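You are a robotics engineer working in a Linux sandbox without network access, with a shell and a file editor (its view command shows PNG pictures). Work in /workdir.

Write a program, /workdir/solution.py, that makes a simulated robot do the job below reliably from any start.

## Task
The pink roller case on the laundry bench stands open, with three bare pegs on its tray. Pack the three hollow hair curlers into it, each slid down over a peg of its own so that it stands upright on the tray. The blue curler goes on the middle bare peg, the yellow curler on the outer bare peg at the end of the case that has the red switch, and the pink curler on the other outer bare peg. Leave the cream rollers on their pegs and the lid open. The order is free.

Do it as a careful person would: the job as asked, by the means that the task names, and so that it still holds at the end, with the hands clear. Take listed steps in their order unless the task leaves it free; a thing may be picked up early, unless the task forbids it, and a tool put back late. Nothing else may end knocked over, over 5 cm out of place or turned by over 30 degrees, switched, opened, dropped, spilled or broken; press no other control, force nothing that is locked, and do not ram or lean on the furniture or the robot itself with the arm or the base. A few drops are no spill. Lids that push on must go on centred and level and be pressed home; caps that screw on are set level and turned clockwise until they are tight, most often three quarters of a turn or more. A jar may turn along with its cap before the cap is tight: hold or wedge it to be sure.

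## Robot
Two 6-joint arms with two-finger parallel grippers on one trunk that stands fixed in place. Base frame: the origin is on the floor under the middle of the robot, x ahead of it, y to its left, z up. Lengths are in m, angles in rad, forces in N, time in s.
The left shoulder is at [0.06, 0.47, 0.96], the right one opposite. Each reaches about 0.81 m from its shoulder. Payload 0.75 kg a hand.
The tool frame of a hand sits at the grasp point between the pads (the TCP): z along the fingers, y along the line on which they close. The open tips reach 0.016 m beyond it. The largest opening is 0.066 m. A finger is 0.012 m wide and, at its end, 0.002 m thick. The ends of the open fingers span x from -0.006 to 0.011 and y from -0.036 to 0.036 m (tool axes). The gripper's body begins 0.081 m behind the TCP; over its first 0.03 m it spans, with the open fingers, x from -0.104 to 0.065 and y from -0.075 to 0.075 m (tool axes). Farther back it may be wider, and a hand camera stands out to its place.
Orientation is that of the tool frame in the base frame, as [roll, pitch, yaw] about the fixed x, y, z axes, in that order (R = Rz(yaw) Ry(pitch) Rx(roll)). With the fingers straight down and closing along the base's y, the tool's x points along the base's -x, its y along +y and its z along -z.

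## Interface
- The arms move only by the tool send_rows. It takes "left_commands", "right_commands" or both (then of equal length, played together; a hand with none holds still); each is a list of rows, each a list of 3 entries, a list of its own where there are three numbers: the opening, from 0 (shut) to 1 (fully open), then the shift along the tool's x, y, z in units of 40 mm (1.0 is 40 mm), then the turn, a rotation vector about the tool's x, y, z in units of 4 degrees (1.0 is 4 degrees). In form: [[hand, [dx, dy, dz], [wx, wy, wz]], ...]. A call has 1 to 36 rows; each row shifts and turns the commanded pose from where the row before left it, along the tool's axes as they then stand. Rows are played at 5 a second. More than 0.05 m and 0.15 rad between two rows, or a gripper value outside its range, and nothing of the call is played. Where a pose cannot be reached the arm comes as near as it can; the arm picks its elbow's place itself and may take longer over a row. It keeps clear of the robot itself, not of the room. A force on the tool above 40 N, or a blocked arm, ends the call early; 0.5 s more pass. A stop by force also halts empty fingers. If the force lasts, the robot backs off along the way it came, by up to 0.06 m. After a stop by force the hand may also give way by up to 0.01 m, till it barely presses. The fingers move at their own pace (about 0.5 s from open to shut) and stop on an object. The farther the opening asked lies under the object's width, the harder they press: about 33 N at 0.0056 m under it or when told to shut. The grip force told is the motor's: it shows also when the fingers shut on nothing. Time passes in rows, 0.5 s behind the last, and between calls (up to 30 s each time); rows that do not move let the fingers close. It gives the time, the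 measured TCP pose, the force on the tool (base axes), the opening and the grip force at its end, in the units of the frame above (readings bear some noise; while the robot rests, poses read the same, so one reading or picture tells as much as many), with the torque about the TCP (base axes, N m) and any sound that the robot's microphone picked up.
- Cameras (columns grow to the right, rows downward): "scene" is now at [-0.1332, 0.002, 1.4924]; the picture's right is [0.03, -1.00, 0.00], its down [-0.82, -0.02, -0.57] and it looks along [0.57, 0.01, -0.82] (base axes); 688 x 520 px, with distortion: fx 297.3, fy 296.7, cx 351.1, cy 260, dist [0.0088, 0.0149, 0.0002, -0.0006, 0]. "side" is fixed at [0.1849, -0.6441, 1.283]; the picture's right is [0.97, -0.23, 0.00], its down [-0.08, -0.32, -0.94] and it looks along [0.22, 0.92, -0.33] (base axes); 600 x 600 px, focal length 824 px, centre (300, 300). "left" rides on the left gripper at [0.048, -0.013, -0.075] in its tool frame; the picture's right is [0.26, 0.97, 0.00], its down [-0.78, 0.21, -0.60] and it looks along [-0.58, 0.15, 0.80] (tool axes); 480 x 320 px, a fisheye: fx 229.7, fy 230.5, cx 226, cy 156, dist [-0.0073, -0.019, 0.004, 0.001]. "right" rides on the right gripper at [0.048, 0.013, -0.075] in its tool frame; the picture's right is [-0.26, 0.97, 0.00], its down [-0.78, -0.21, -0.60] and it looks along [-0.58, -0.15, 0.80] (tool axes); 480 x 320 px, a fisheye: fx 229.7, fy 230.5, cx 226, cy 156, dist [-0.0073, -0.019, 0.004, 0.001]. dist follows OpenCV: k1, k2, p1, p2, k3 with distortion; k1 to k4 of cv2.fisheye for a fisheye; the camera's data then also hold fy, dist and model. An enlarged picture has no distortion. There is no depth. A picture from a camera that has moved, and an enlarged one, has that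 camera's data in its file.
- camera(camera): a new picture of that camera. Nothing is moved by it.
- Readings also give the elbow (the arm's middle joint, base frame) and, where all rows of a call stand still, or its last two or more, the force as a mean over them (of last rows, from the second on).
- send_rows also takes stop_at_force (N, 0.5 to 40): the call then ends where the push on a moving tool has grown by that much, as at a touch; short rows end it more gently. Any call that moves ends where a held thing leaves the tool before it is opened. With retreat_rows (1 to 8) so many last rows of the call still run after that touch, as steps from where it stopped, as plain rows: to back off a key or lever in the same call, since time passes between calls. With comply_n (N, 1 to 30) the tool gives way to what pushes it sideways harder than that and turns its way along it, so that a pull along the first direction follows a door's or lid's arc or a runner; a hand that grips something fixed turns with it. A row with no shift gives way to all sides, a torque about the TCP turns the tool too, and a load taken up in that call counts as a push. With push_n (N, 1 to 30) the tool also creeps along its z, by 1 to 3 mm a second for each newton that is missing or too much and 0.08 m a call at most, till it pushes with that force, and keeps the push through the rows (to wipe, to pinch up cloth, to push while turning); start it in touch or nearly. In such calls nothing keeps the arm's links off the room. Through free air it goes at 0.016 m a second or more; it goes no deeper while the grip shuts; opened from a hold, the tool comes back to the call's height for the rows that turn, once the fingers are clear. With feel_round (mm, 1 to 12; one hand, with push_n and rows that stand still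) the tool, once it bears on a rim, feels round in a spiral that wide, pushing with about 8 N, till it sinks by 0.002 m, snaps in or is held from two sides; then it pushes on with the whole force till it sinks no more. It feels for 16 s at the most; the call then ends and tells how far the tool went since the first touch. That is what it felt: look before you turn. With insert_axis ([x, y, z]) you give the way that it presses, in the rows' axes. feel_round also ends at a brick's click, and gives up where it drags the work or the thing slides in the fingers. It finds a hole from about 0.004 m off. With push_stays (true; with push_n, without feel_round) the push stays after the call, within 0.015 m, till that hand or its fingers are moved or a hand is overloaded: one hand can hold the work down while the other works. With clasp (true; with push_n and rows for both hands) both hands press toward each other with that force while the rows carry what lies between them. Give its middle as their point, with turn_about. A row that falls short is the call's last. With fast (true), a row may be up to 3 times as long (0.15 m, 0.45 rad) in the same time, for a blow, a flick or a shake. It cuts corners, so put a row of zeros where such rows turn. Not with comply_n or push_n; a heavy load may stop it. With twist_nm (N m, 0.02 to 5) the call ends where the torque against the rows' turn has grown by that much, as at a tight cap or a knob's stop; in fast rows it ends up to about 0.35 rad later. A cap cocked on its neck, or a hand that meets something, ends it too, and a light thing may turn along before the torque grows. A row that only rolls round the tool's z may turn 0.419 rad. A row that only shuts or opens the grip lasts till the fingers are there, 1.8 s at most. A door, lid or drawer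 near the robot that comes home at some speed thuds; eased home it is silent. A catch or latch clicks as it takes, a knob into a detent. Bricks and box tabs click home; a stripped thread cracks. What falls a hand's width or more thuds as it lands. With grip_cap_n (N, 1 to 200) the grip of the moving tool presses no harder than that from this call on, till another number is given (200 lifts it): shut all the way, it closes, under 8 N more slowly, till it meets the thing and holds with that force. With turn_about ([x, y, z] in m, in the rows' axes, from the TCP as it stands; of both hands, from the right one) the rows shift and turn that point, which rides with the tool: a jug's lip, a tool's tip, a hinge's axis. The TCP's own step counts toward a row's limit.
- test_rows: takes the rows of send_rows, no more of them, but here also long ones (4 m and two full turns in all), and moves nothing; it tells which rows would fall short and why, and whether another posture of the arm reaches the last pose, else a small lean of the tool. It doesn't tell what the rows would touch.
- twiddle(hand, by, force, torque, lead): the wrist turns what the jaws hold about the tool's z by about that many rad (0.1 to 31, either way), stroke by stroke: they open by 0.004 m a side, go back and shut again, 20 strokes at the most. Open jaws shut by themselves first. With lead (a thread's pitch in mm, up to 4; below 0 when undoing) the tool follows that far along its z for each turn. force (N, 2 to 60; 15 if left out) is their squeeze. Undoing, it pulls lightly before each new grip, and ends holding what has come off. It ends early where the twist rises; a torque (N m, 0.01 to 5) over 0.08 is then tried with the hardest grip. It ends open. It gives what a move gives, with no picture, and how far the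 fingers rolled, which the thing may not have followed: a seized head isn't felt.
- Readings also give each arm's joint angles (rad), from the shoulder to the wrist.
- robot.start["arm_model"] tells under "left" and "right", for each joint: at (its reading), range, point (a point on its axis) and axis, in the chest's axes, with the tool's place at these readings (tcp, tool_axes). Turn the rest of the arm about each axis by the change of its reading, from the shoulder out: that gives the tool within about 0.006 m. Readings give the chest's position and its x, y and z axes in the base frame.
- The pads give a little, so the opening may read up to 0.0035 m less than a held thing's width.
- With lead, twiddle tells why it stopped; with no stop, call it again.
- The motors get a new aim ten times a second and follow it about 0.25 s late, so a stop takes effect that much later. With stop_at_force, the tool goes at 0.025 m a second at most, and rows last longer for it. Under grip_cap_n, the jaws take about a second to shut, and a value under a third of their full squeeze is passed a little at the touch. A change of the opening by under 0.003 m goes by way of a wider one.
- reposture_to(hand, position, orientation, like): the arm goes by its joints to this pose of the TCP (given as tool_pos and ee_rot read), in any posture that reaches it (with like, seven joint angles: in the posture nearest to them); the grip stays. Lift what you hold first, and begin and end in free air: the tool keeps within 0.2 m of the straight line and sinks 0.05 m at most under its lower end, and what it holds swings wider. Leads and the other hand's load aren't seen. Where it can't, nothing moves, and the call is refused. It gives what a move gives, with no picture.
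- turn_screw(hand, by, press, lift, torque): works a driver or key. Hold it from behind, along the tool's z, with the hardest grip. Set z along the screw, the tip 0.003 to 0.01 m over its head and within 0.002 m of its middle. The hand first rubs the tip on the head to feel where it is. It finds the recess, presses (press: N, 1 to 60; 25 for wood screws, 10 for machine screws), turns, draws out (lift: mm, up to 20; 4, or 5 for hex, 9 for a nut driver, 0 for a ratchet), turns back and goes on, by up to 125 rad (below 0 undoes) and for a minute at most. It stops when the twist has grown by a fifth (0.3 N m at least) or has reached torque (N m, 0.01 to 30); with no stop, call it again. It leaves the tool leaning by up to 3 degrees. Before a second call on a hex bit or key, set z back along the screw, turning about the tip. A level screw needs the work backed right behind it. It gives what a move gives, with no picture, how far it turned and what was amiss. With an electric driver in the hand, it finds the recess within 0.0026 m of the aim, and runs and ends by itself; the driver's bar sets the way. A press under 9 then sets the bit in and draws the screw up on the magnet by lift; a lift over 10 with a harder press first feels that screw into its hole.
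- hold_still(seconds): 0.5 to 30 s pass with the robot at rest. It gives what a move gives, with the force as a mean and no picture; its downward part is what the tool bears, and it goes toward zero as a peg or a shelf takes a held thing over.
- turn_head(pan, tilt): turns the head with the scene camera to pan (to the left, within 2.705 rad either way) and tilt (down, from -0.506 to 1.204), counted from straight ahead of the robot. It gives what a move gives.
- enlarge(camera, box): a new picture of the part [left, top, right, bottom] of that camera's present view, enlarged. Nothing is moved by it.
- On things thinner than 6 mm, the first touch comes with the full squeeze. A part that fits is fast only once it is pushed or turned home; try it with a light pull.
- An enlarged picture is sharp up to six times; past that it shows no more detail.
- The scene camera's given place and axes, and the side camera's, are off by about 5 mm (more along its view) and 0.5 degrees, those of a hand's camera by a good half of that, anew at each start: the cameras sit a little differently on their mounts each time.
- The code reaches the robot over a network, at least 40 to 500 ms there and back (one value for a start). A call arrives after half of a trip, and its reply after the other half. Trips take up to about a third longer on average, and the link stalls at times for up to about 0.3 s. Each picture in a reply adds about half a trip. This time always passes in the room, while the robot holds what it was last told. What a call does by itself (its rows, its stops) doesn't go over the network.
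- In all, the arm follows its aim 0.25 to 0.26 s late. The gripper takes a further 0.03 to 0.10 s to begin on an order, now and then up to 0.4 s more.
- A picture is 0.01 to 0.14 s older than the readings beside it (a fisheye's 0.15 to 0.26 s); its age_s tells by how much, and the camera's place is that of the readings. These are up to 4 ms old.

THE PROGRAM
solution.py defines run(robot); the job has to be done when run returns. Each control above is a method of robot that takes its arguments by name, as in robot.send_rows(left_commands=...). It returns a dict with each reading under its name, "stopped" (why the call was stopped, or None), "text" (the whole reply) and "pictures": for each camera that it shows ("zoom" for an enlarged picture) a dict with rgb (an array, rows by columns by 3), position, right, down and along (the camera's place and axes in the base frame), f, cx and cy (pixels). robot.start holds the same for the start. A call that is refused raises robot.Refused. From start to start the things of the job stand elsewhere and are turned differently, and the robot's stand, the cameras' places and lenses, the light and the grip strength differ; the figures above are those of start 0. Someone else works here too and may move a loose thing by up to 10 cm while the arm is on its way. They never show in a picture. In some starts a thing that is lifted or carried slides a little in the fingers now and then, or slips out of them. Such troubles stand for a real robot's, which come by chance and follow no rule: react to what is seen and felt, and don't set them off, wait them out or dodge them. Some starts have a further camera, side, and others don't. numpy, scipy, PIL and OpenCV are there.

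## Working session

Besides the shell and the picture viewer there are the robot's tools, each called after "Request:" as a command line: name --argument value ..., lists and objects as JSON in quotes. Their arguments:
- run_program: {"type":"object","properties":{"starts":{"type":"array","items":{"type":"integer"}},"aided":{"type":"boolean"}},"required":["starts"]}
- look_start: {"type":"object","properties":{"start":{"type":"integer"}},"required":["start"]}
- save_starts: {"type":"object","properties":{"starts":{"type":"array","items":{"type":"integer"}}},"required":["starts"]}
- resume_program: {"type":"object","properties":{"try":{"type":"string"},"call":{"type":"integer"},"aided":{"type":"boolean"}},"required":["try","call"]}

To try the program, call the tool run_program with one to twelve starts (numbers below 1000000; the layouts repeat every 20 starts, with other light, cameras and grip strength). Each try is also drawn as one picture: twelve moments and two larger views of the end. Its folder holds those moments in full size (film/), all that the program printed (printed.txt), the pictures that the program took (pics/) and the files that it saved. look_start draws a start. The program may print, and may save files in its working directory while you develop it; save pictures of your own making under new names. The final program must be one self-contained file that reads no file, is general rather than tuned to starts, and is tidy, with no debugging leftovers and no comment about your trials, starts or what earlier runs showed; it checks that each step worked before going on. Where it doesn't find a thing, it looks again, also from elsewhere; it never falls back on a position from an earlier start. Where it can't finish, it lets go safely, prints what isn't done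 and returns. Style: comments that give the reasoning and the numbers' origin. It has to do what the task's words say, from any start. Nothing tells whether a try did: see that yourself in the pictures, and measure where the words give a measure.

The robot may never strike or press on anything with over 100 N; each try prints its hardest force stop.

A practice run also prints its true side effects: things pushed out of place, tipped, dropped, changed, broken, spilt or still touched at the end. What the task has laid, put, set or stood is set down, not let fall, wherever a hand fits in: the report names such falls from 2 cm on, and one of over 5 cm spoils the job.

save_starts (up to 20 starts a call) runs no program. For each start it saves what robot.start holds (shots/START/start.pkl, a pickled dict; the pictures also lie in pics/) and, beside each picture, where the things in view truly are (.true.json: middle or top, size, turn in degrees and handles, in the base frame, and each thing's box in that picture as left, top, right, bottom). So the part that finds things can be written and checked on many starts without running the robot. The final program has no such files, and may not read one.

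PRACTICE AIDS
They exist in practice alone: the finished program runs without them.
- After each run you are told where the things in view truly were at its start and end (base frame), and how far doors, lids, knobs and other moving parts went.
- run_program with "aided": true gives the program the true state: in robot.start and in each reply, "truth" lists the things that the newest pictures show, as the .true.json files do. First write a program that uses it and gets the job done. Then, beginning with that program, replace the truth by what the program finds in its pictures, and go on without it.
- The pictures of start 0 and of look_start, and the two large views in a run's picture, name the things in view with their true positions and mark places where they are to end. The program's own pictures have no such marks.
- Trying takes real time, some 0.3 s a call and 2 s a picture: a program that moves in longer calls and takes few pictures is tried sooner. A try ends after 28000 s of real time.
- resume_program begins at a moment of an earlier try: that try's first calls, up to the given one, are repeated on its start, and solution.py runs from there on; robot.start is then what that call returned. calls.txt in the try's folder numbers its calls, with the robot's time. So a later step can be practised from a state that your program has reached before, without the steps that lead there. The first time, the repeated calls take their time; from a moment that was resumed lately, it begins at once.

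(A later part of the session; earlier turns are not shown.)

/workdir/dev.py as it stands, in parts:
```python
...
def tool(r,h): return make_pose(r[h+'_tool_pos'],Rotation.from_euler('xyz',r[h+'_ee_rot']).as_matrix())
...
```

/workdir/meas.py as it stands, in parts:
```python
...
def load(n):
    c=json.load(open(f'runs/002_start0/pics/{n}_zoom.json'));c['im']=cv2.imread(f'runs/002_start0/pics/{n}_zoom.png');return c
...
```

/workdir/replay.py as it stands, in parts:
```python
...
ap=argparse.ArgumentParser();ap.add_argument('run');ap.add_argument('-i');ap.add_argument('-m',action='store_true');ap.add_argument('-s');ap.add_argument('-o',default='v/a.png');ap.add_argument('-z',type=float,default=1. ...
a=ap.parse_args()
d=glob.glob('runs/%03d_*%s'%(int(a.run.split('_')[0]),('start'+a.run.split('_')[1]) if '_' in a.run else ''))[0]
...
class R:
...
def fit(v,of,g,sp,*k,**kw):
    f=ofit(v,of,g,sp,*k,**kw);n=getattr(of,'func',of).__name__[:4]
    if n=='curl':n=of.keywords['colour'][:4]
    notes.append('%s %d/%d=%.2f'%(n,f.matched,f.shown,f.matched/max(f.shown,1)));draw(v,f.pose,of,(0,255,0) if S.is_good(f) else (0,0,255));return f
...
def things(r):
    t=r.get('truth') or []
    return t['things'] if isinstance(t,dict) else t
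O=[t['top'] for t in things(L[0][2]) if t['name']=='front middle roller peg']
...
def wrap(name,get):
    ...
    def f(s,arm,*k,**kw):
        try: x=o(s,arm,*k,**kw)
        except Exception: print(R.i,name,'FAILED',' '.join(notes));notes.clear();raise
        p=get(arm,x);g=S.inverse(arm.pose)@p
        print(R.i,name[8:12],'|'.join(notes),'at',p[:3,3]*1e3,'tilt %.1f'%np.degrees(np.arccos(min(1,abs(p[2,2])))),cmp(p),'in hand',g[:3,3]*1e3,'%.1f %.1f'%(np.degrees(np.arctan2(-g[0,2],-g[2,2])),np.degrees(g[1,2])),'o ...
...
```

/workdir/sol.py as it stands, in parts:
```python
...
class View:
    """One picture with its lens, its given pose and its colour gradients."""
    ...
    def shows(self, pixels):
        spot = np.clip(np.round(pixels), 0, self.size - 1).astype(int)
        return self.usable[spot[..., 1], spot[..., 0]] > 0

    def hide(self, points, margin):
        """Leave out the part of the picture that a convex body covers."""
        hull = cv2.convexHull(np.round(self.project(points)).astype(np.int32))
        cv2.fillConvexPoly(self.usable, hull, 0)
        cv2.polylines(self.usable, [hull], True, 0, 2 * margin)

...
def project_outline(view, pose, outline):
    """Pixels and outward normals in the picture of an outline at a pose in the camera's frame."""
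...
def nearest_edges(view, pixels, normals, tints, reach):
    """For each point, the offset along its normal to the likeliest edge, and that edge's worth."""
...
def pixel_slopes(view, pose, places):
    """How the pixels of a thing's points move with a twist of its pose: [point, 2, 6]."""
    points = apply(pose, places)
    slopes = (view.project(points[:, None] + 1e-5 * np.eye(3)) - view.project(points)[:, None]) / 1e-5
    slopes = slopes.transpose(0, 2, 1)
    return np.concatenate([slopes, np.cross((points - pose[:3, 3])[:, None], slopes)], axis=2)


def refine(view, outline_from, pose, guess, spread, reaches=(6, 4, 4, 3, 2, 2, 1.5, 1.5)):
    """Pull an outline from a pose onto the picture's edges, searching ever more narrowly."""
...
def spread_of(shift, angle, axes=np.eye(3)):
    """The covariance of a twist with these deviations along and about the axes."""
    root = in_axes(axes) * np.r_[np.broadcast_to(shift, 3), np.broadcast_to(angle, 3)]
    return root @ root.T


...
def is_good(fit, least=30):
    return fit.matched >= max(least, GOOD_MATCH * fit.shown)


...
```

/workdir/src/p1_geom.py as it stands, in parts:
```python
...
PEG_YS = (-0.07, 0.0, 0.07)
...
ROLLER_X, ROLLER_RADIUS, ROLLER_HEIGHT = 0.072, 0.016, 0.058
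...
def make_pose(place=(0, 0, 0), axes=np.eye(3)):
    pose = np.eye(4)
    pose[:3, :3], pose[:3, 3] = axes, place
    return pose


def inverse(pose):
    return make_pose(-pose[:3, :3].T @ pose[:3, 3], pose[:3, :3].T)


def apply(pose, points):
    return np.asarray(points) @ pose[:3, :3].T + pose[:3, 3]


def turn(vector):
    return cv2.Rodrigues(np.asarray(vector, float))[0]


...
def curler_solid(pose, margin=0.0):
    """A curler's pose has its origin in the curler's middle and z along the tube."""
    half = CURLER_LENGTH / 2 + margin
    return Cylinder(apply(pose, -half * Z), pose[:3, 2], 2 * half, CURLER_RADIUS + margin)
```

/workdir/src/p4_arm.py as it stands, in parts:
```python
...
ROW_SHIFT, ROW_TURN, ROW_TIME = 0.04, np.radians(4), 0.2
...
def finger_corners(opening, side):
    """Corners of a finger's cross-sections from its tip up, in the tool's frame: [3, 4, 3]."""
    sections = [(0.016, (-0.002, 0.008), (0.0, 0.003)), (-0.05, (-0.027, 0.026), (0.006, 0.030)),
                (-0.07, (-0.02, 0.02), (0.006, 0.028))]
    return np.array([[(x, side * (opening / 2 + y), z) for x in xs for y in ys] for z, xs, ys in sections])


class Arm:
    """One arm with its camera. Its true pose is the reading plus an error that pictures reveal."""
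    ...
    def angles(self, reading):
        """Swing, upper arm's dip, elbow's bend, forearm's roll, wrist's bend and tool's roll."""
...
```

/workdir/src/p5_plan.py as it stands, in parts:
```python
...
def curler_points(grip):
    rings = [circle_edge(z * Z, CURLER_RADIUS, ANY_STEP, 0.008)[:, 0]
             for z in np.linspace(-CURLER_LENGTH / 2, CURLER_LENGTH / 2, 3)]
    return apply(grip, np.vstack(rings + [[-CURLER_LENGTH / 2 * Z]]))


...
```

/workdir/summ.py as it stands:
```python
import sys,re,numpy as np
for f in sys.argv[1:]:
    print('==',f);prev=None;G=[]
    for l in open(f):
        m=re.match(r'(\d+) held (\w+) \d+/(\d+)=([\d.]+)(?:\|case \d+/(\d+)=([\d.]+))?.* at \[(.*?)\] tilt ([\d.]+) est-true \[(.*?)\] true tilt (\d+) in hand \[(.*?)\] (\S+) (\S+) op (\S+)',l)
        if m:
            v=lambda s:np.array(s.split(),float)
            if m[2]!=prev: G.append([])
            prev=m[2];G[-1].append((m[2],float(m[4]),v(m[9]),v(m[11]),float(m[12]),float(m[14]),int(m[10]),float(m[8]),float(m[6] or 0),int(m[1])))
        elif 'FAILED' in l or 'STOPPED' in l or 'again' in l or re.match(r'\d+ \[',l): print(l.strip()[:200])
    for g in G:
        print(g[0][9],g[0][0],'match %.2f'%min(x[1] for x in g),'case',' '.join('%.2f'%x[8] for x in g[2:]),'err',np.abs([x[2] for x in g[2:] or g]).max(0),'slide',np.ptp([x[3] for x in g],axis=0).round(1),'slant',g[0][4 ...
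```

```bash
cd /workdir && cat > rall.sh <<'E'
# rall.sh RUN: replay all starts of a run
n=$(printf %03d $1)
ls -d runs/${n}_* | sed 's/.*start//' | OMP_NUM_THREADS=1 OPENBLAS_NUM_THREADS=1 xargs -P2 -I{} sh -c "python3 replay.py $1_{} $2 $3 > v/r$1_{}.txt 2>&1"
E
time sh rall.sh 6; python3 summ.py v/r6_*.txt | cut -c1-170; du -sh runs; df -h . | tail -1
```

```text
== v/r6_10.txt
19 pink match 0.50 case 0.53 0.50 0.53 0.47 err [0.9 1.1 0.8] slide [2.1 0.5 2.9] slant 30.0 26.8 30.0 op 0.0287 0.0283 tilt err 1
46 yell match 0.56 case 0.55 0.56 0.57 0.67 0.62 err [1.6 0.3 0.9] slide [0.7 0.2 1.4] slant 34.6 33.7 35.1 op 0.0322 0.0322 tilt err 1
78 blue match 0.64 case 0.67 0.70 0.64 0.00 err [1.3 0.4 0.3] slide [1.1 0.8 1.9] slant 39.5 37.5 40.5 op 0.0289 0.0285 tilt err 2
== v/r6_11.txt
21 yell match 0.71 case 0.62 0.63 0.60 0.59 err [1.4 0.4 1.1] slide [0.9 0.1 0.5] slant 30.2 29.8 30.6 op 0.029 0.029 tilt err 1
49 blue match 0.71 case 0.61 0.56 0.54 0.51 err [0.9 0.8 1.2] slide [1.3 0.2 1.6] slant 30.0 29.1 30.0 op 0.0325 0.0325 tilt err 1
76 pink match 0.43 case 0.46 0.45 0.52 0.48 0.38 err [3.  0.9 2.3] slide [0.8 0.8 1.1] slant 30.8 30.0 30.8 op 0.0288 0.0288 tilt err 2
== v/r6_12.txt
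14 pink match 0.51 case 0.52 0.53 0.61 0.52 err [1.  0.8 1. ] slide [0.4 0.5 0.4] slant 30.5 29.8 30.5 op 0.0317 0.0317 tilt err 1
43 yell match 0.76 case 0.70 0.70 0.68 0.62 err [1.8 0.9 1. ] slide [0.6 0.2 0.8] slant 35.7 35.7 36.2 op 0.0284 0.0284 tilt err 2
71 blue match 0.63 case 0.64 0.68 0.59 0.00 err [2.7 1.  0.9] slide [1.6 0.3 2.1] slant 38.8 36.2 40.1 op 0.0284 0.0284 tilt err 2
== v/r6_13.txt
14 blue match 0.65 case 0.68 0.65 0.61 0.62 0.55 0.53 err [1.1 1.7 0.6] slide [1.  0.2 1.3] slant 49.9 47.1 49.9 op 0.0266 0.0263 tilt err 2
51 yell match 0.59 case 0.58 0.59 0.57 0.57 0.70 err [0.9 0.9 1.1] slide [1.  0.9 0.4] slant 42.5 40.5 45.2 op 0.0289 0.0289 tilt err 4
83 pink match 0.51 case 0.58 0.52 0.48 0.56 0.56 0.46 err [4.  0.8 2.4] slide [1.6 0.5 1.9] slant 30.0 29.8 30.4 op 0.0329 0.0329 tilt err 1
== v/r6_14.txt
15 blue match 0.74 case 0.73 0.70 0.71 0.67 0.59 err [0.8 0.5 0.7] slide [0.4 0.3 0.7] slant 48.1 47.5 48.4 op 0.0287 0.0287 tilt err 3
46 yell match 0.56 case 0.64 0.67 0.67 0.70 err [1.6 1.3 0.3] slide [1.2 0.4 1.6] slant 36.7 34.7 38.1 op 0.0285 0.0285 tilt err 2
72 pink match 0.51 case 0.49 0.53 0.54 0.44 err [1.8 1.3 1.3] slide [0.6 0.8 1.1] slant 30.0 29.7 30.2 op 0.0327 0.0327 tilt err 1
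== v/r6_15.txt
14 blue match 0.67 case 0.62 0.60 0.56 0.58 0.55 err [0.8 0.9 0.6] slide [0.6 0.8 1. ] slant 46.6 45.0 47.5 op 0.0288 0.0288 tilt err 2
52 yell match 0.53 case 0.54 0.52 0.55 0.65 err [2.  0.6 1.2] slide [1.2 0.9 1.3] slant 40.7 40.7 44.9 op 0.0325 0.0325 tilt err 5
83 pink match 0.50 case 0.63 0.60 0.56 0.52 err [3.5 2.  1.1] slide [0.4 0.6 0.7] slant 29.2 29.2 29.5 op 0.0291 0.0291 tilt err 1
== v/r6_16.txt
19 blue match 0.63 case 0.70 0.68 0.72 0.69 0.65 err [0.6 0.6 0.6] slide [5.7 0.4 4.8] slant 40.9 34.7 40.9 op 0.0286 0.0284 tilt err 1
52 yell match 0.57 case 0.62 0.57 0.56 0.71 0.65 err [2.4 1.3 1. ] slide [1.3 0.4 1.8] slant 34.3 30.9 34.3 op 0.0288 0.0284 tilt err 1
89 pink match 0.42 case 0.55 0.51 0.62 0.00 0.51 err [2.1 0.6 1.1] slide [0.5 0.5 0.5] slant 33.8 33.3 33.8 op 0.0288 0.0288 tilt err 2
== v/r6_17.txt
14 blue match 0.73 case 0.66 0.66 0.68 0.61 0.60 err [0.7 0.4 0.8] slide [0.4 0.5 0.9] slant 46.4 45.4 46.4 op 0.0289 0.0287 tilt err 2
49 yell match 0.61 case 0.59 0.56 0.60 0.65 0.64 0.52 err [1.6 1.4 0.3] slide [2.4 0.3 2.5] slant 34.8 34.8 36.3 op 0.0316 0.0287 tilt err 1
87 pink match 0.47 case 0.48 0.50 0.57 0.47 0.44 err [3.3 2.4 0.6] slide [0.8 0.9 1.2] slant 30.6 29.8 30.6 op 0.0286 0.0286 tilt err 1
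== v/r6_18.txt
14 blue match 0.71 case 0.67 0.66 0.62 0.60 err [0.8 0.3 0.4] slide [0.7 0.2 0.6] slant 35.0 34.4 35.1 op 0.0286 0.0286 tilt err 1
41 pink match 0.52 case 0.56 0.55 0.54 0.00 err [1.  0.4 1.2] slide [0.8 0.3 0.9] slant 30.4 29.9 30.4 op 0.0292 0.0286 tilt err 1
69 yell match 0.63 case 0.67 0.69 0.00 0.00 err [0.6 0.9 0.8] slide [0.9 0.7 0.6] slant 35.7 35.7 40.3 op 0.0286 0.0286 tilt err 2
== v/r6_6.txt
14 yell match 0.72 case 0.72 0.71 0.70 0.61 err [1.6 0.7 1.6] slide [0.4 0.1 0.4] slant 36.0 35.7 36.0 op 0.0328 0.0328 tilt err 1
51 blue match 0.76 case 0.68 0.69 0.65 0.60 err [1.1 0.7 0.9] slide [0.8 0.2 1.3] slant 34.9 34.1 34.9 op 0.0286 0.0286 tilt err 1
81 pink match 0.48 case 0.56 0.57 0.57 0.42 err [3.7 1.3 1.4] slide [0.3 0.2 0.8] slant 29.9 29.6 30.0 op 0.0286 0.0286 tilt err 1
== v/r6_7.txt
15 blue match 0.75 case 0.63 0.66 0.65 0.59 err [0.3 0.7 0.9] slide [0.6 0.1 0.5] slant 40.7 39.7 40.7 op 0.0289 0.0289 tilt err 1
43 yell match 0.55 case 0.65 0.64 0.62 0.64 0.61 err [1.2 1.4 1.4] slide [1.  0.1 1.6] slant 35.2 32.5 35.8 op 0.0293 0.0293 tilt err 1
75 pink match 0.51 case 0.60 0.55 0.54 0.49 err [2.5 1.1 1.4] slide [0.3 0.3 0.6] slant 29.9 29.7 30.1 op 0.0287 0.0287 tilt err 1
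== v/r6_8.txt
22 blue match 0.71 case 0.63 0.62 0.59 0.58 err [1.2 0.5 1.4] slide [4.2 0.4 2.7] slant 35.1 32.8 35.1 op 0.0325 0.0288 tilt err 1
49 pink match 0.51 case 0.52 0.49 0.47 0.00 err [2.5 1.3 0.4] slide [5.5 1.  3.4] slant 30.4 27.9 30.4 op 0.0319 0.029 tilt err 1
74 yell match 0.63 case 0.65 0.62 0.00 0.00 err [2.3 0.6 1.7] slide [1.1 0.2 2.1] slant 30.5 29.1 30.8 op 0.0286 0.0286 tilt err 1
750M	runs
/dev/vda        252G  2.3G   79G   3% /
real	2m22.043s
user	4m34.641s
sys	0m0.897s
```

```bash
cd /workdir && for p in "16 blue" "16 yell" "8 blue" "8 pink" "10 pink" "13 pink"; do set -- $p; echo == $p; grep -E "held $2" v/r6_$1.txt | sed 's/ held [a-z]* [0-9]*\/[0-9]*//;s/|case [0-9]*//' | cut -c1-170; done; python3 replay.py 6_13 -i 74:106 > /dev/null
```

```text
== 16 blue
19=0.79/284=0.27 at [-40.4 -173.0  -9.4] tilt 1.7 est-true [  0.6  -0.0  -0.4] true tilt 1 in hand [ 10.2  -0.1  12.6] 40.9 -0.2 op 0.0286
22=0.68/171=0.63 at [-39.0 -173.3  85.4] tilt 2.2 est-true [ -0.0  -0.3  -0.6] true tilt 3 in hand [ 13.7  -0.1  14.8] 37.6 -0.7 op 0.0284
24=0.63/336=0.70 at [ -1.2   1.4  86.7] tilt 3.0 est-true [ -0.2  -0.6  -0.3] true tilt 3 in hand [ 15.8  -0.5  17.0] 34.8 -0.3 op 0.0284
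26=0.68/310=0.68 at [ -0.4   0.6  79.2] tilt 0.1 est-true [  0.6  -0.4   0.2] true tilt 0 in hand [ 15.6  -0.4  17.4] 35.1 -0.2 op 0.0284
30=0.73/280=0.72 at [ -1.6  -0.2  50.0] tilt 0.6 est-true [ -0.6  -0.2   0.0] true tilt 0 in hand [ 15.8  -0.3  17.0] 34.8 -0.6 op 0.0284
33=0.72/287=0.69 at [  0.5  -0.6  56.6] tilt 0.3 est-true [ -0.5  -0.6   0.6] true tilt 1 in hand [ 15.9  -0.4  16.9] 34.7 -0.6 op 0.0284
37=0.69/307=0.65 at [  0.6   0.3  31.3] tilt 0.4 est-true [ -0.4   0.3   0.3] true tilt 1 in hand [ 15.6  -0.4  17.3] 34.8 -0.4 op 0.0284
== 16 yell
52=0.57/178=0.44 at [-133.0 -163.1  -9.1] tilt 0.3 est-true [ -1.0  -0.1  -0.1] true tilt 0 in hand [ 14.4  -0.7  13.6] 34.3 0.7 op 0.0288
55=0.60/104=0.69 at [-133.7 -163.7  85.0] tilt 0.4 est-true [ -0.7  -0.7  -0.0] true tilt 0 in hand [ 14.3  -0.6  13.8] 34.0 0.7 op 0.0288
57=0.61/193=0.62 at [ -3.0 -67.3  89.1] tilt 3.5 est-true [ -1.0  -1.3   0.1] true tilt 3 in hand [ 15.5  -0.3  14.9] 31.2 0.1 op 0.0284
61=0.69/179=0.57 at [  0.3 -70.4  74.8] tilt 0.5 est-true [ -1.7  -0.4  -0.2] true tilt 1 in hand [ 15.4  -0.3  15.1] 31.2 0.1 op 0.0284
65=0.69/177=0.56 at [ -0.2 -70.1  79.7] tilt 0.5 est-true [ -1.2  -0.1  -0.3] true tilt 1 in hand [ 15.3  -0.4  15.4] 31.4 0.0 op 0.0284
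69=0.67/133=0.71 at [ -1.4 -70.7  57.0] tilt 0.6 est-true [ -2.4  -0.7   1.0] true tilt 0 in hand [ 15.6  -0.3  14.5] 30.9 -0.2 op 0.0284
73=0.64/141=0.65 at [  1.9 -71.0  31.8] tilt 0.7 est-true [ -1.1   0.0   0.8] true tilt 1 in hand [ 15.3  -0.3  15.3] 31.3 -0.1 op 0.0284
== 8 blue
22=0.71 at [-12.2 -169.5 -11.4] tilt 0.4 est-true [  2.8  -1.5  -2.4] true tilt 1 in hand [  9.6   0.3  16.0] 35.1 -0.3 op 0.0325
24=0.82/175=0.72 at [-13.4 -168.9  85.5] tilt 0.4 est-true [  0.6   0.1  -2.5] true tilt 0 in hand [  9.4   0.4  16.3] 34.9 -0.3 op 0.0325
26=0.78/334=0.63 at [ -5.7   0.1  89.6] tilt 1.0 est-true [  0.3   0.1  -1.4] true tilt 1 in hand [ 13.3   0.7  14.1] 33.4 -1.4 op 0.0288
29=0.78/318=0.62 at [  1.2   0.3  79.3] tilt 0.2 est-true [  1.2   0.3  -0.7] true tilt 1 in hand [ 13.3   0.6  14.0] 33.3 -1.3 op 0.0288
31=0.76/308=0.59 at [ -0.8  -0.5  57.6] tilt 0.6 est-true [  0.2  -0.5  -0.4] true tilt 0 in hand [ 13.4   0.6  13.6] 32.8 -1.2 op 0.0288
33=0.74/254=0.58 at [ -1.6  -0.4  31.5] tilt 0.4 est-true [  0.4  -0.4  -0.5] true tilt 0 in hand [ 13.6   0.5  13.7] 33.4 -1.1 op 0.0288
== 8 pink
49=0.72 at [-128.6 -25.1 -10.0] tilt 0.6 est-true [ -0.6  -1.1  -1.0] true tilt 0 in hand [  7.9   0.3  15.3] 30.4 -0.6 op 0.0319
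52=0.70/248=0.64 at [-127.5 -26.5  85.5] tilt 0.8 est-true [  1.5  -0.5  -2.5] true tilt 0 in hand [  7.5   0.5  15.6] 30.2 -0.8 op 0.0319
54=0.53/153=0.52 at [-11.5  70.1  89.8] tilt 1.7 est-true [ -2.5  -0.9  -0.2] true tilt 2 in hand [ 12.7  -0.3  12.8] 28.4 -0.8 op 0.029
56=0.51/153=0.49 at [  0.8  69.7  79.7] tilt 0.6 est-true [ -2.2  -1.3  -0.3] true tilt 1 in hand [ 12.8  -0.5  12.7] 28.3 -0.6 op 0.029
58=0.53/134=0.47 at [  0.3  71.2  57.1] tilt 0.5 est-true [ -1.7  -0.8   0.1] true tilt 1 in hand [ 13.0  -0.3  12.2] 27.9 -0.7 op 0.029
60=0.51 at [ -0.2  69.8  31.6] tilt 0.2 est-true [ -2.2  -1.2  -0.4] true tilt 1 in hand [ 12.8  -0.3  12.4] 27.9 -0.8 op 0.029
== 10 pink
19=0.67/158=0.45 at [-130.2 -89.1  -6.9] tilt 1.2 est-true [ -1.2  -0.1   1.1] true tilt 1 in hand [ 11.0   0.2  15.6] 30.0 0.7 op 0.0287
22=0.77/402=0.65 at [-129.6 -88.2  85.8] tilt 0.7 est-true [  0.4  -0.2  -2.2] true tilt 1 in hand [ 11.6  -0.1  15.4] 29.6 0.4 op 0.0285
24=0.50/251=0.53 at [ -2.2  67.8  83.2] tilt 2.7 est-true [  0.8  -0.2  -0.8] true tilt 4 in hand [ 12.8   0.3  18.3] 27.3 -0.2 op 0.0283
27=0.50/241=0.50 at [ -0.1  70.2  79.7] tilt 0.5 est-true [ -0.1   0.2  -0.3] true tilt 1 in hand [ 12.8   0.4  18.1] 27.0 -0.4 op 0.0283
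29=0.51/197=0.53 at [  1.3  70.5  56.6] tilt 0.9 est-true [  0.3   0.5  -0.4] true tilt 1 in hand [ 12.8   0.4  18.1] 26.9 -0.4 op 0.0283
31=0.56/157=0.47 at [ -0.9  70.1  32.9] tilt 0.3 est-true [ -0.9   1.1  -0.1] true tilt 1 in hand [ 13.1   0.2  17.6] 26.8 -0.2 op 0.0283
== 13 pink
83=0.75/89=0.40 at [-130.9 -36.4  -9.8] tilt 0.5 est-true [  1.1  -0.4  -0.8] true tilt 0 in hand [  9.4   0.3  15.8] 30.0 -0.3 op 0.0329
86=0.75/246=0.64 at [-130.1 -37.6  84.6] tilt 0.6 est-true [  0.9  -0.6  -2.4] true tilt 0 in hand [  9.1   0.5  16.2] 29.9 -0.5 op 0.0329
88=0.51/125=0.58 at [ -3.8  71.1  92.9] tilt 1.2 est-true [ -0.8   0.1   0.9] true tilt 2 in hand [  9.3   0.4  16.0] 30.2 -0.5 op 0.0329
92=0.53/108=0.52 at [ -2.1  70.2  79.4] tilt 0.3 est-true [ -2.1   0.2   2.4] true tilt 1 in hand [  9.2   0.5  16.1] 30.1 -0.6 op 0.0329
96=0.59/116=0.48 at [ -2.5  69.1  51.4] tilt 0.6 est-true [ -2.5   0.1   1.4] true tilt 1 in hand [  9.5   0.2  15.6] 30.0 -0.2 op 0.0329
100=0.61/111=0.56 at [  1.0  70.5  58.1] tilt 0.6 est-true [ -3.0   0.5   1.1] true tilt 1 in hand [  9.5   0.3  15.5] 29.8 -0.3 op 0.0329
103=0.58/110=0.56 at [ -1.0  69.9  56.5] tilt 0.3 est-true [ -4.0  -0.1   1.5] true tilt 0 in hand [  9.5   0.3  15.6] 29.9 -0.3 op 0.0329
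105=0.57/149=0.46 at [  0.1  69.8  31.8] tilt 0.8 est-true [ -3.9   0.8   0.8] true tilt 0 in hand [ 10.7   0.0  14.3] 30.4 0.0 op 0.0329
```

View /workdir/v/a.png

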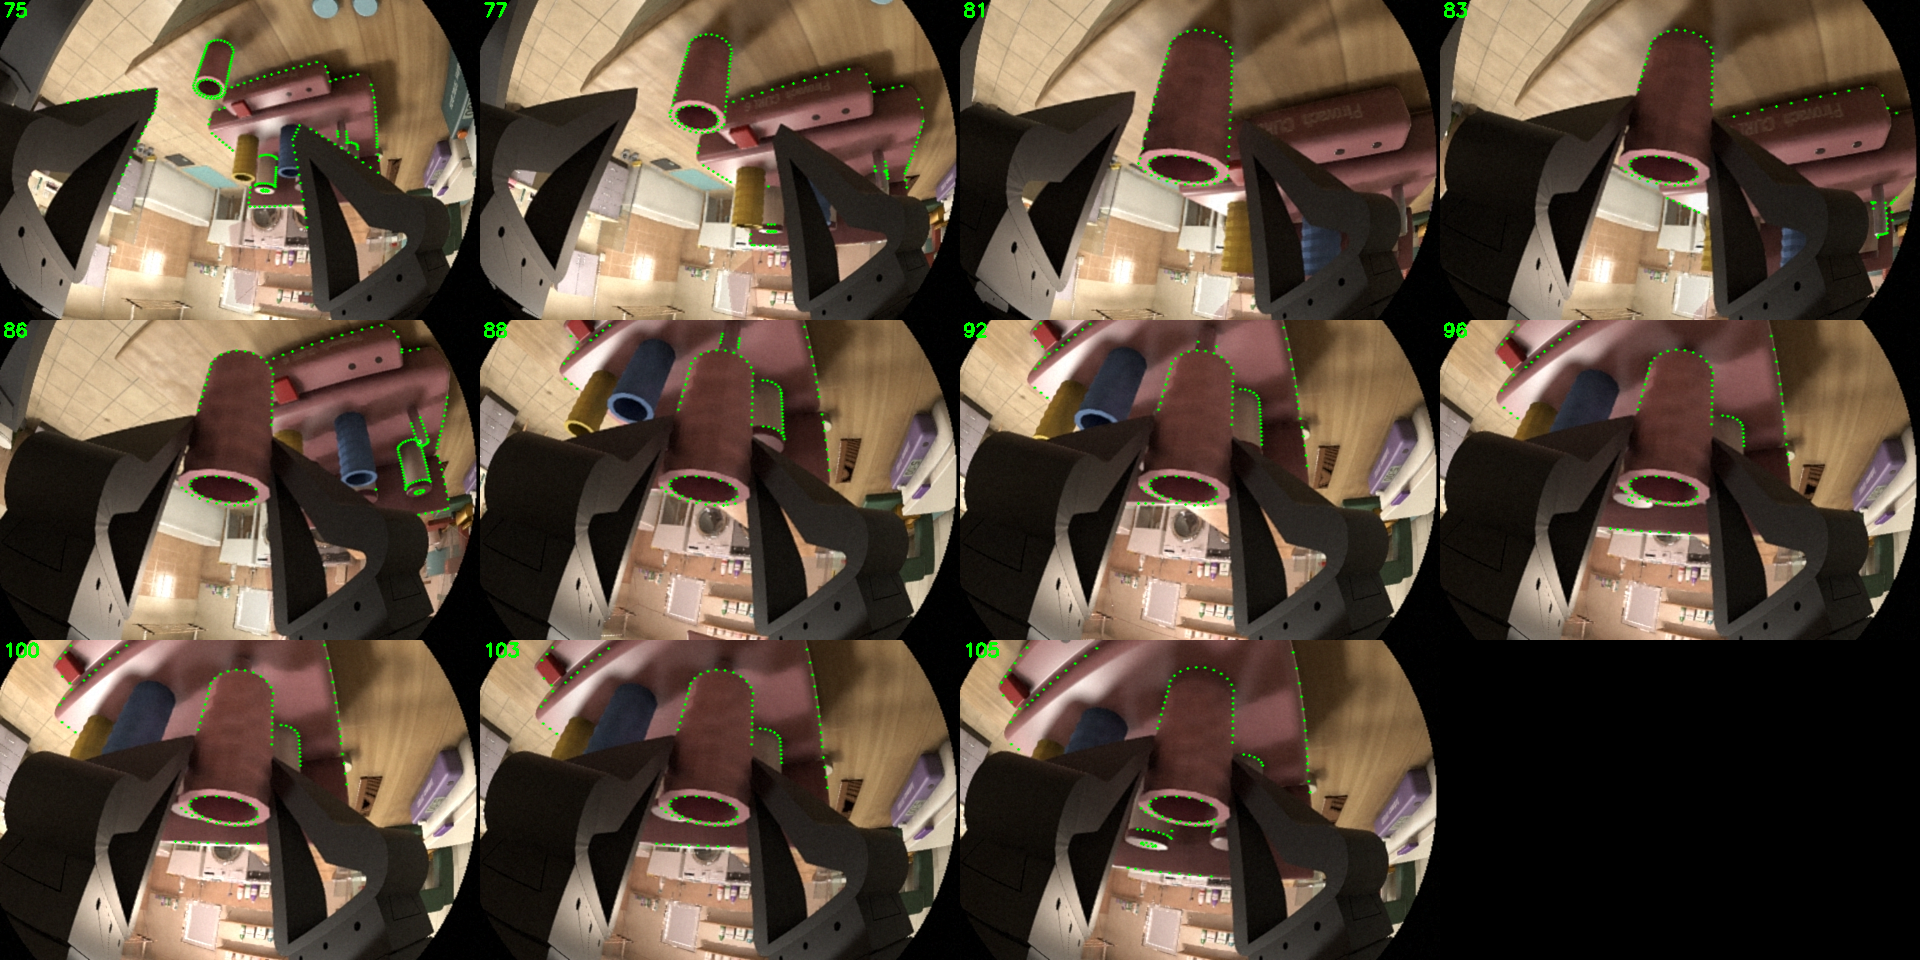

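```bash
cd /workdir && python3 - <<'E'
s=open('replay.py').read()
s=s.replace("a=ap.parse_args()","ap.add_argument('-d',action='store_true');a=ap.parse_args();DUMP=[]")
s=s.replace("        try: x=o(s,arm,*k,**kw)\n","        pre=dict(kind=name,side=arm.side,reading=arm.reading.copy(),error=arm.error.copy(),spread=arm.error_spread.copy(),case=arm.case.copy(),curlers=dict(s.curlers),args=k,opening=arm.opening)\n        try: x=o(s,arm,*k,**kw)\n")
s=s.replace("        p=get(arm,x);","        DUMP.append(dict(pre,i=R.i,pic=R.last['pictures'][arm.side],mount=arm.mount,pose=arm.pose,spread_after=arm.error_spread.copy(),out=x,truth=[(np.array(t['centre'])-O[0],t['tilt']) for t in things(R.last) if t['name']=='hair curler'] if O else []))\n        p=get(arm,x);")
s=s.replace("if a.i:\n","if a.d: pickle.dump(DUMP,open('v/d%s.pkl'%a.run,'wb'))\nif a.i:\n")
open('replay.py','w').write(s)
E
cp replay.py replay_old.py; sh rall.sh 5 -d; sh rall.sh 6 -d; du -ch v/d*.pkl | tail -1
cat > t7.py <<'E'
from dev import *
def group(p,t):
    x,y,z=p
    if abs(x)<.007 and z>0.005: return 'peg' if not t.any() else 'pegtip'
    r=np.hypot(x-ROLLER_X,min(abs(y-k) for k in PEG_YS))
    if r<.0175 and z>-1e-4:
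        return 'dot' if r<.01 else 'foot' if z<1e-4 else 'cap' if z>.05 else 'roller'
    if z>0.001 and x>.1: return 'walltop' if z>.0701 else 'wallside'
    if x<-.045: return 'con_front' if abs(y)<.064 else 'con_side'
    if abs(y)>.1091: return ('tray_side_top' if z>-.0109 else 'tray_side_bot' if z<-.0291 else 'tray_corner')
    return 'tray_front' if x<0 else 'tray_back'
rows=[]
for f in sorted(glob.glob('v/d[56]_*.pkl')):
    for d in pickle.load(open(f,'rb')):
        v=View(d['pic']);tc=inverse(d['mount']);col=d['args'][0]
        for side in (1,-1): v.hide(apply(tc,finger_corners(d['opening'],side).reshape(-1,3)),5)
        if d['kind']=='look_at_held': v.hide(apply(tc,curler_points(d['out'])),5)
        of=partial(case_outline,others=[curler_solid(p,.003) for p in d['curlers'].values()])
        g=inverse(d['pose']@d['mount']);fit=refine(v,of,g,g,spread_of(.003,.02),(3,2,1.5,1.5))
        if not is_good(fit,50): continue
        o=of(inverse(fit.pose)[:3,3]);px,n=project_outline(v,fit.pose,o);s=v.shows(px);o,px,n=o[s],px[s],n[s]
        off,w=nearest_edges(v,px,n,o[:,3],2);sl=np.einsum("nd,ndk->nk",n,pixel_slopes(v,fit.pose,o[:,0]))
        rows.append(([group(p[0],p[3]) for p in o],off,w,sl))
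G=sorted({g for r in rows for g in r[0]});b=np.zeros(len(G));tw=[np.zeros(6) for r in rows]
for it in range(8):
    H=np.eye(len(G))*1;r_=np.zeros(len(G));keep=[]
    for (g,off,w,sl),t in zip(rows,tw):
        B=(np.array(g)[:,None]==np.array(G))*np.linalg.norm(sl[:,:3],axis=1)[:,None]*1e-3
        W=w/(1+((off-sl@t-B@b)/.8)**2);A=np.linalg.inv(sl.T@(W[:,None]*sl)+np.diag([1e4]*3+[1e2]*3));C=sl.T@(W[:,None]*B);u=sl.T@(W*off)
        H+=B.T@(W[:,None]*B)-C.T@A@C;r_+=B.T@(W*off)-C.T@A@u;keep.append((A,C,u))
    b=np.linalg.solve(H,r_);tw=[A@(u-C@b) for A,C,u in keep]
allg=np.concatenate([r[0] for r in rows]);allw=np.concatenate([r[2] for r in rows])
for g,x,sd in zip(G,b,np.sqrt(np.diag(np.linalg.inv(H)))): print('%-14s %.2f mm +-%.2f n=%d worth %.2f'%(g,x,sd,(allg==g).sum(),allw[allg==g].mean()))
print(len(rows))
E
python3 t7.py
```

```text
233M	total
cap            -0.10 mm +-0.02 n=10331 worth 0.76
con_front      0.19 mm +-0.05 n=3184 worth 0.75
con_side       -0.16 mm +-0.05 n=1402 worth 0.76
dot            0.09 mm +-0.01 n=6899 worth 0.57
foot           0.04 mm +-0.02 n=11292 worth 0.62
peg            -0.14 mm +-0.01 n=10098 worth 0.62
pegtip         -0.03 mm +-0.02 n=6349 worth 0.46
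roller         0.39 mm +-0.01 n=20229 worth 0.82
tray_corner    -0.45 mm +-0.05 n=1731 worth 0.72
tray_front     -0.17 mm +-0.05 n=3874 worth 0.32
tray_side_bot  -0.24 mm +-0.05 n=1407 worth 0.82
tray_side_top  -0.02 mm +-0.02 n=9347 worth 0.68
wallside       -0.64 mm +-0.03 n=3614 worth 0.89
walltop        -0.34 mm +-0.03 n=6645 worth 0.89
419
```

```bash
cd /workdir && python3 - <<'E'
import json,glob
seen=set()
for f in glob.glob('shots/0/pics/*.true.json'):
    for t in json.load(open(f))['things']:
        if t['name'] not in seen:
            seen.add(t['name']);print(t['name'],t.get('centre',t.get('top')),t.get('size'))
E
for s in 13 16 17 12; do python3 replay.py 6_$s -m | grep move; done > v/moves.txt; python3 - <<'E'
import re,numpy as np
R=[]
for l in open('/workdir/v/moves.txt'):
    m=re.search(r'move \[(.*?)\] err \[(.*?)\] F \[(.*?)\] bend (\S+)',l)
    R.append([np.linalg.norm(np.array(m[i].replace(',',' ').split(),float)) for i in (1,2,3)]+[float(m[4])])
R=np.array(R)
for lo,hi in((0,3),(3,8),(8,30),(30,70),(70,300)):
    s=R[(R[:,0]>=lo)&(R[:,0]<hi)];print(lo,hi,len(s),'err',np.percentile(s[:,1],[50,90,100]).round(1),'F',np.percentile(s[:,2],[50,90,100]).round(0),'minbend',s[:,3].min())
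E
```

```text
hair curler [0.357, 0.02, 0.891] [0.034, 0.029, 0.062]
front left roller peg [0.474, 0.16, 0.9] [0.038, 0.038]
front middle roller peg [0.474, 0.09, 0.9] [0.038, 0.038]
front right roller peg [0.474, 0.02, 0.9] [0.038, 0.038]
ultrasonic cleaning tablet [0.332, 0.185, 0.864] [0.026, 0.026, 0.009]
roller set switch [0.414, 0.045, 0.894] None
heated roller [0.546, 0.16, 0.929] [0.034, 0.034, 0.058]
heated roller set [0.494, 0.09, 0.917] [0.24, 0.192, 0.115]
ultrasonic cleaner start button [0.51, 0.344, 0.923] None
ultrasonic cleaner lid [0.45, 0.428, 0.97] None
0 3 46 err [1.9 4.2 7.5] F [14. 23. 34.] minbend 0.57
3 8 36 err [2.2 4.9 8. ] F [11. 19. 29.] minbend 0.6
8 30 48 err [ 1.9  8.7 12.5] F [ 9. 22. 34.] minbend 0.55
30 70 13 err [2.  3.1 8.3] F [15. 19. 23.] minbend 0.97
70 300 48 err [ 5.   9.3 13.1] F [15. 24. 31.] minbend 0.62
```

```bash
cd /workdir && cat > t8.py <<'E'
from dev import *
import types
OUT={}
for d in sorted(glob.glob('runs/00[56]_*')):
    L=pickle.load(open(d+'/log.pkl','rb'));rob=types.SimpleNamespace(start=L[0][2])
    for side in('left','right'):
        arm=Arm(rob,side);cmd=arm.reading.copy();rec=[]
        for i,(n,kw,r) in enumerate(L):
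            if n!='send_rows' or side+'_commands' not in kw: continue
            path=[arm.angles(cmd)];q0=arm.angles(tool(L[i-1][2],side)) if side+'_tool_pos' in L[i-1][2] else None
            for h,s,w in kw[side+'_commands']:
                cmd=cmd@make_pose(np.array(s)*ROW_SHIFT,turn(np.array(w)*ROW_TURN));path.append(arm.angles(cmd))
            rec.append(dict(i=i,path=np.array(path),q0=q0,q=arm.angles(tool(r,side)),F=r[side+'_ft_force'],t=r['t']))
        OUT[d[5:],side]=rec
pickle.dump(OUT,open('v/lead.pkl','wb'))
E
python3 t8.py; cat > t9.py <<'E'
from dev import *
O=pickle.load(open('v/lead.pkl','rb'))
rec=O['006_start13','left'];prev=None
for r in rec:
    dq=r['q']-(prev if prev is not None else r['path'][0]);prev=r['q']
    print(r['i'],'dcmd',(r['path'][-1]-r['path'][0])[:5]*1e3,'dq',dq[:5]*1e3,'lead',(r['path'][-1]-r['q'])*1e3)
for k,rec in O.items():
    Q=np.array([r['q'] for r in rec]);Ld=np.array([r['path'][-1]-r['q'] for r in rec])[1:];dq=np.diff(Q,axis=0)
    if len(dq)<15: continue
    up=np.array([np.median(Ld[dq[:,j]>.01,j]) for j in range(6)]);dn=np.array([np.median(Ld[dq[:,j]<-.01,j]) for j in range(6)])
    print(k[0][4:],k[1][0],'half',(up-dn)*500,'mid',(up+dn)*500)
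E
python3 t9.py
```

```text
1 dcmd [ 493.9 -552.6  457.3   -4.1 -214.4] dq [ 499.6 -542.6  454.1  -14.3 -209.2] lead [  -5.7  -10.0    3.2   10.2   -5.2   -2.3]
74 dcmd [-638.3  266.5  130.9  107.1 -591.8] dq [-638.4  242.1  130.7  114.1 -593.1] lead [  -5.6   14.4    3.4    3.2   -3.9  -10.3]
76 dcmd [  10.3  274.4  -62.9   25.1 -236.8] dq [   2.8  279.8  -59.8   27.7 -226.0] lead [   1.9    9.0    0.3    0.6  -14.7   -1.0]
78 dcmd [   0.0    0.0    0.0    0.0    0.0] dq [   0.4    0.1   -0.9    0.1   -1.3] lead [   1.5    8.9    1.2    0.5  -13.5   -1.3]
79 dcmd [   7.0  172.5  -79.3   13.0  -93.0] dq [   7.8  171.3  -70.5   16.8 -103.4] lead [   0.7   10.1   -7.6   -3.2   -3.1    0.9]
80 dcmd [  -4.6    0.3   -7.4   -8.7   15.9] dq [  -1.4    1.3  -12.0  -10.4   16.9] lead [  -2.6    9.2   -3.0   -1.5   -4.2    1.8]
82 dcmd [   0.0    0.0    0.0    0.0    0.0] dq [  -1.3    0.6   -1.0    5.6   -1.1] lead [  -1.3    8.5   -2.1   -7.1   -3.1    7.7]
84 dcmd [   0.5 -136.1 -175.3  -41.6  286.5] dq [   0.9 -101.5 -171.0  -54.1  285.3] lead [  -1.7  -26.1   -6.5    5.3   -1.8   -5.7]
85 dcmd [  -1.0   -9.9   -6.1   17.1    1.4] dq [  -1.7   -8.6   -9.4   21.6    4.2] lead [  -1.0  -27.4   -3.2    0.9   -4.7   -3.9]
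87 dcmd [ 382.2   51.5  -32.9 -168.4  -10.2] dq [ 380.0   16.7  -31.2 -172.1  -13.0] lead [   1.1    7.4   -4.9    4.6   -1.9   -6.0]
89 dcmd [ -12.8   25.6   21.4   43.5  -34.5] dq [  -4.9   23.8   14.5   33.2  -28.2] lead [  -6.8    9.2    2.0   15.0   -8.2  -11.0]
90 dcmd [  -4.1    1.4  -18.6    5.1   -0.7] dq [  -5.0    3.0  -11.6    5.6   -6.1] lead [  -5.9    7.5   -5.0   14.5   -2.7   -6.3]
91 dcmd [   4.9  -14.8   18.9   -5.3   11.4] dq [  -0.5   -0.1    4.1    0.9   13.1] lead [  -0.5   -7.2    9.9    8.4   -4.4   -4.0]
93 dcmd [   5.0   45.2   38.0   -9.8  -69.7] dq [   5.0   27.5   48.1  -11.4  -72.9] lead [  -0.5   10.5   -0.2   10.0   -1.3   -5.6]
94 dcmd [  -4.7    0.9  -22.2    6.2   15.0] dq [  -2.6    4.8  -17.4   13.7   13.5] lead [  -2.7    6.6   -5.1    2.4    0.3   -1.7]
95 dcmd [   4.0  -28.0   21.3  -17.6  -10.6] dq [   1.1   -0.9   13.9  -24.3   -8.0] lead [   0.3  -20.5    2.3    9.2   -2.3   -7.1]
97 dcmd [  -0.0   -0.5  -28.4   20.2   21.0] dq [   1.7   -0.0  -23.8   16.5   26.4] lead [  -1.4  -21.0   -2.2   12.8   -7.8   -9.5]
98 dcmd [  -3.9   -0.3   21.2   -6.0  -17.6] dq [   0.1   -1.2   17.3   -9.0  -21.5] lead [  -5.4  -20.1    1.7   15.8   -3.9  -10.8]
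99 dcmd [  -1.7    5.9  -21.9   12.6   16.0] dq [  -0.9   -0.8  -10.7   13.8    8.3] lead [  -6.3  -13.4   -9.4   14.6    3.9  -13.9]
101 dcmd [   5.1   21.9   -3.7  -15.0    8.0] dq [  -0.2    0.6   -6.3   -7.3   12.6] lead [  -1.0    7.9   -6.8    6.8   -0.7   -1.7]
102 dcmd [   1.2    4.8   15.5   -2.3  -10.5] dq [   0.3   -0.6   11.4   -1.4  -14.7] lead [  -0.1   13.3   -2.6    5.9    3.4    3.7]
104 dcmd [   3.0   31.6   37.3   -7.2  -62.8] dq [   1.5   35.4   27.6   -9.8  -51.7] lead [   1.4    9.5    7.1    8.5   -7.6   -4.8]
106 dcmd [   0.0    0.0    0.0    0.0    0.0] dq [   1.4    1.2    0.6   -7.3   -1.1] lead [   0.1    8.2    6.5   15.8   -6.6  -10.0]
107 dcmd [   0.0    0.0    0.0    0.0    0.0] dq [  -0.3    0.4    0.9    1.9   -0.4] lead [   0.3    7.9    5.6   13.9   -6.2   -6.6]
108 dcmd [  16.6 -418.9  119.1   -2.9  281.7] dq [  17.8 -391.3  116.4    0.2  281.5] lead [  -0.9  -19.6    8.2   10.7   -6.0   -4.3]
109 dcmd [ 226.7 -305.4   40.5   48.1  476.8] dq [ 237.2 -317.2   48.5   41.8  468.6] lead [ -11.4   -7.9    0.2   17.1    2.3  -11.5]
start1 l half [   1.9   14.3    3.7    1.7    3.6    0.8] mid [  -2.1   -6.1    0.3    5.4   -2.4   -2.0]
start1 r half [  -1.5   16.4   10.9    1.3    5.0    3.2] mid [   5.0   -5.3   -3.8   -4.8   -3.8    3.9]
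start2 l half [   0.8   14.4    5.3    3.9    2.3    2.0] mid [   1.5   -7.8   -3.1    1.1    1.0    2.5]
start2 r half [  -4.5   19.8    4.3   -0.5    3.7   -0.1] mid [   7.5   -8.9    0.6   -6.7   -4.7    5.8]
start3 l half [   1.1   14.1    1.4   -3.4    2.5    0.3] mid [   1.0   -1.5   -3.3    0.3    0.8    1.0]
start3 r half [  -1.5   18.5    5.0   -0.8    3.5    2.2] mid [   4.2  -13.8    1.1   -5.6   -3.1   -1.7]
start4 l half [   2.1   15.1    6.3    0.2    3.9    2.0] mid [   0.2   -4.9    0.9    2.0   -5.7    0.8]
start4 r half [  -1.8   16.4    9.7    0.7    1.7   -0.3] mid [   3.6   -7.3    1.8   -2.4   -3.6    3.4]
start5 l half [   0.5   17.9    7.9    0.1    3.8   -0.8] mid [  -1.9   -6.4   -1.4    2.6   -1.1   -6.8]
start9 l half [   1.5   17.5    4.2    3.4    2.6    0.6] mid [   0.1   -9.8    0.7    3.0   -2.9   -1.9]
start10 l half [   0.3   15.9    4.0   -0.4    2.4    0.1] mid [  -2.3   -5.3   -3.3    9.4   -1.1   -4.1]
start10 r half [   0.6   15.5    5.3    1.0    2.0    1.7] mid [  -0.4   -6.1   -1.8   -3.8   -1.7    0.0]
start11 l half [   1.6   13.6    6.1    0.6    3.6    0.5] mid [   1.6   -6.9    4.3    0.7   -5.5    2.2]
start12 l half [   1.1   16.9    7.7    3.5    4.3    0.4] mid [   2.0  -10.0    0.5    0.2   -1.9    0.4]
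start13 l half [   2.3   14.5    3.5   -1.1    0.4    2.1] mid [  -3.2   -5.1   -1.5    4.3   -3.4   -7.8]
start13 r half [  -1.2   18.8    5.5    2.0    5.1    1.0] mid [   4.4  -11.6    0.2   -3.7   -3.5    1.5]
start14 l half [  -1.0   15.7    6.5   -4.8    2.5    4.3] mid [   1.3   -4.8   -2.5   -1.2   -0.4   -2.3]
start14 r half [  -0.6   16.1    4.3   -0.5    5.6   -1.3] mid [   2.3   -7.0   -6.1   -5.5    0.8    4.1]
start15 l half [  -0.7   16.9    2.9    2.0    2.9   -1.9] mid [  -0.5   -4.4   -1.5    6.9   -1.6   -4.7]
start15 r half [   0.6   21.1    8.8   -0.8    3.7    3.8] mid [   3.6   -8.5    0.7   -5.4   -5.0    4.1]
start16 l half [   2.2   15.6    4.5    0.4    2.5   -1.4] mid [  -1.4   -2.3   -5.1    0.1   -1.3   -1.1]
start16 r half [   0.0   19.5    5.0   -0.2    2.9    1.0] mid [  -0.7   -7.7   -2.4    1.4   -2.9   -2.4]
start17 l half [   0.4   12.3    5.1    2.5    2.6    2.0] mid [  -0.7   -0.8   -4.1    4.4   -1.2   -2.8]
start17 r half [  -5.9   17.3    5.8   -0.3    3.0    0.5] mid [  10.1   -9.2    3.1   -3.7   -4.9    0.9]
start18 l half [   2.9   17.0    7.2   -0.3    3.9    0.2] mid [   0.9   -6.1   -2.7   -1.0   -2.3    0.8]
start6 l half [   3.3   16.7    4.0    2.1    3.6    3.7] mid [  -1.4   -7.1   -2.6    3.4   -3.6   -2.0]
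start7 l half [  -0.3   12.9    3.3    4.7    3.9    1.5] mid [  -1.0   -0.2   -7.2    5.4    1.6   -2.7]
start7 r half [   1.4   15.9    4.5   -1.9    3.3    1.0] mid [   2.2   -5.8   -2.6   -2.7   -2.4    2.8]
start8 l half [   1.1   15.8    6.4    0.4    4.8    0.5] mid [   0.6   -3.4   -3.4   -2.6   -4.1    0.9]
```

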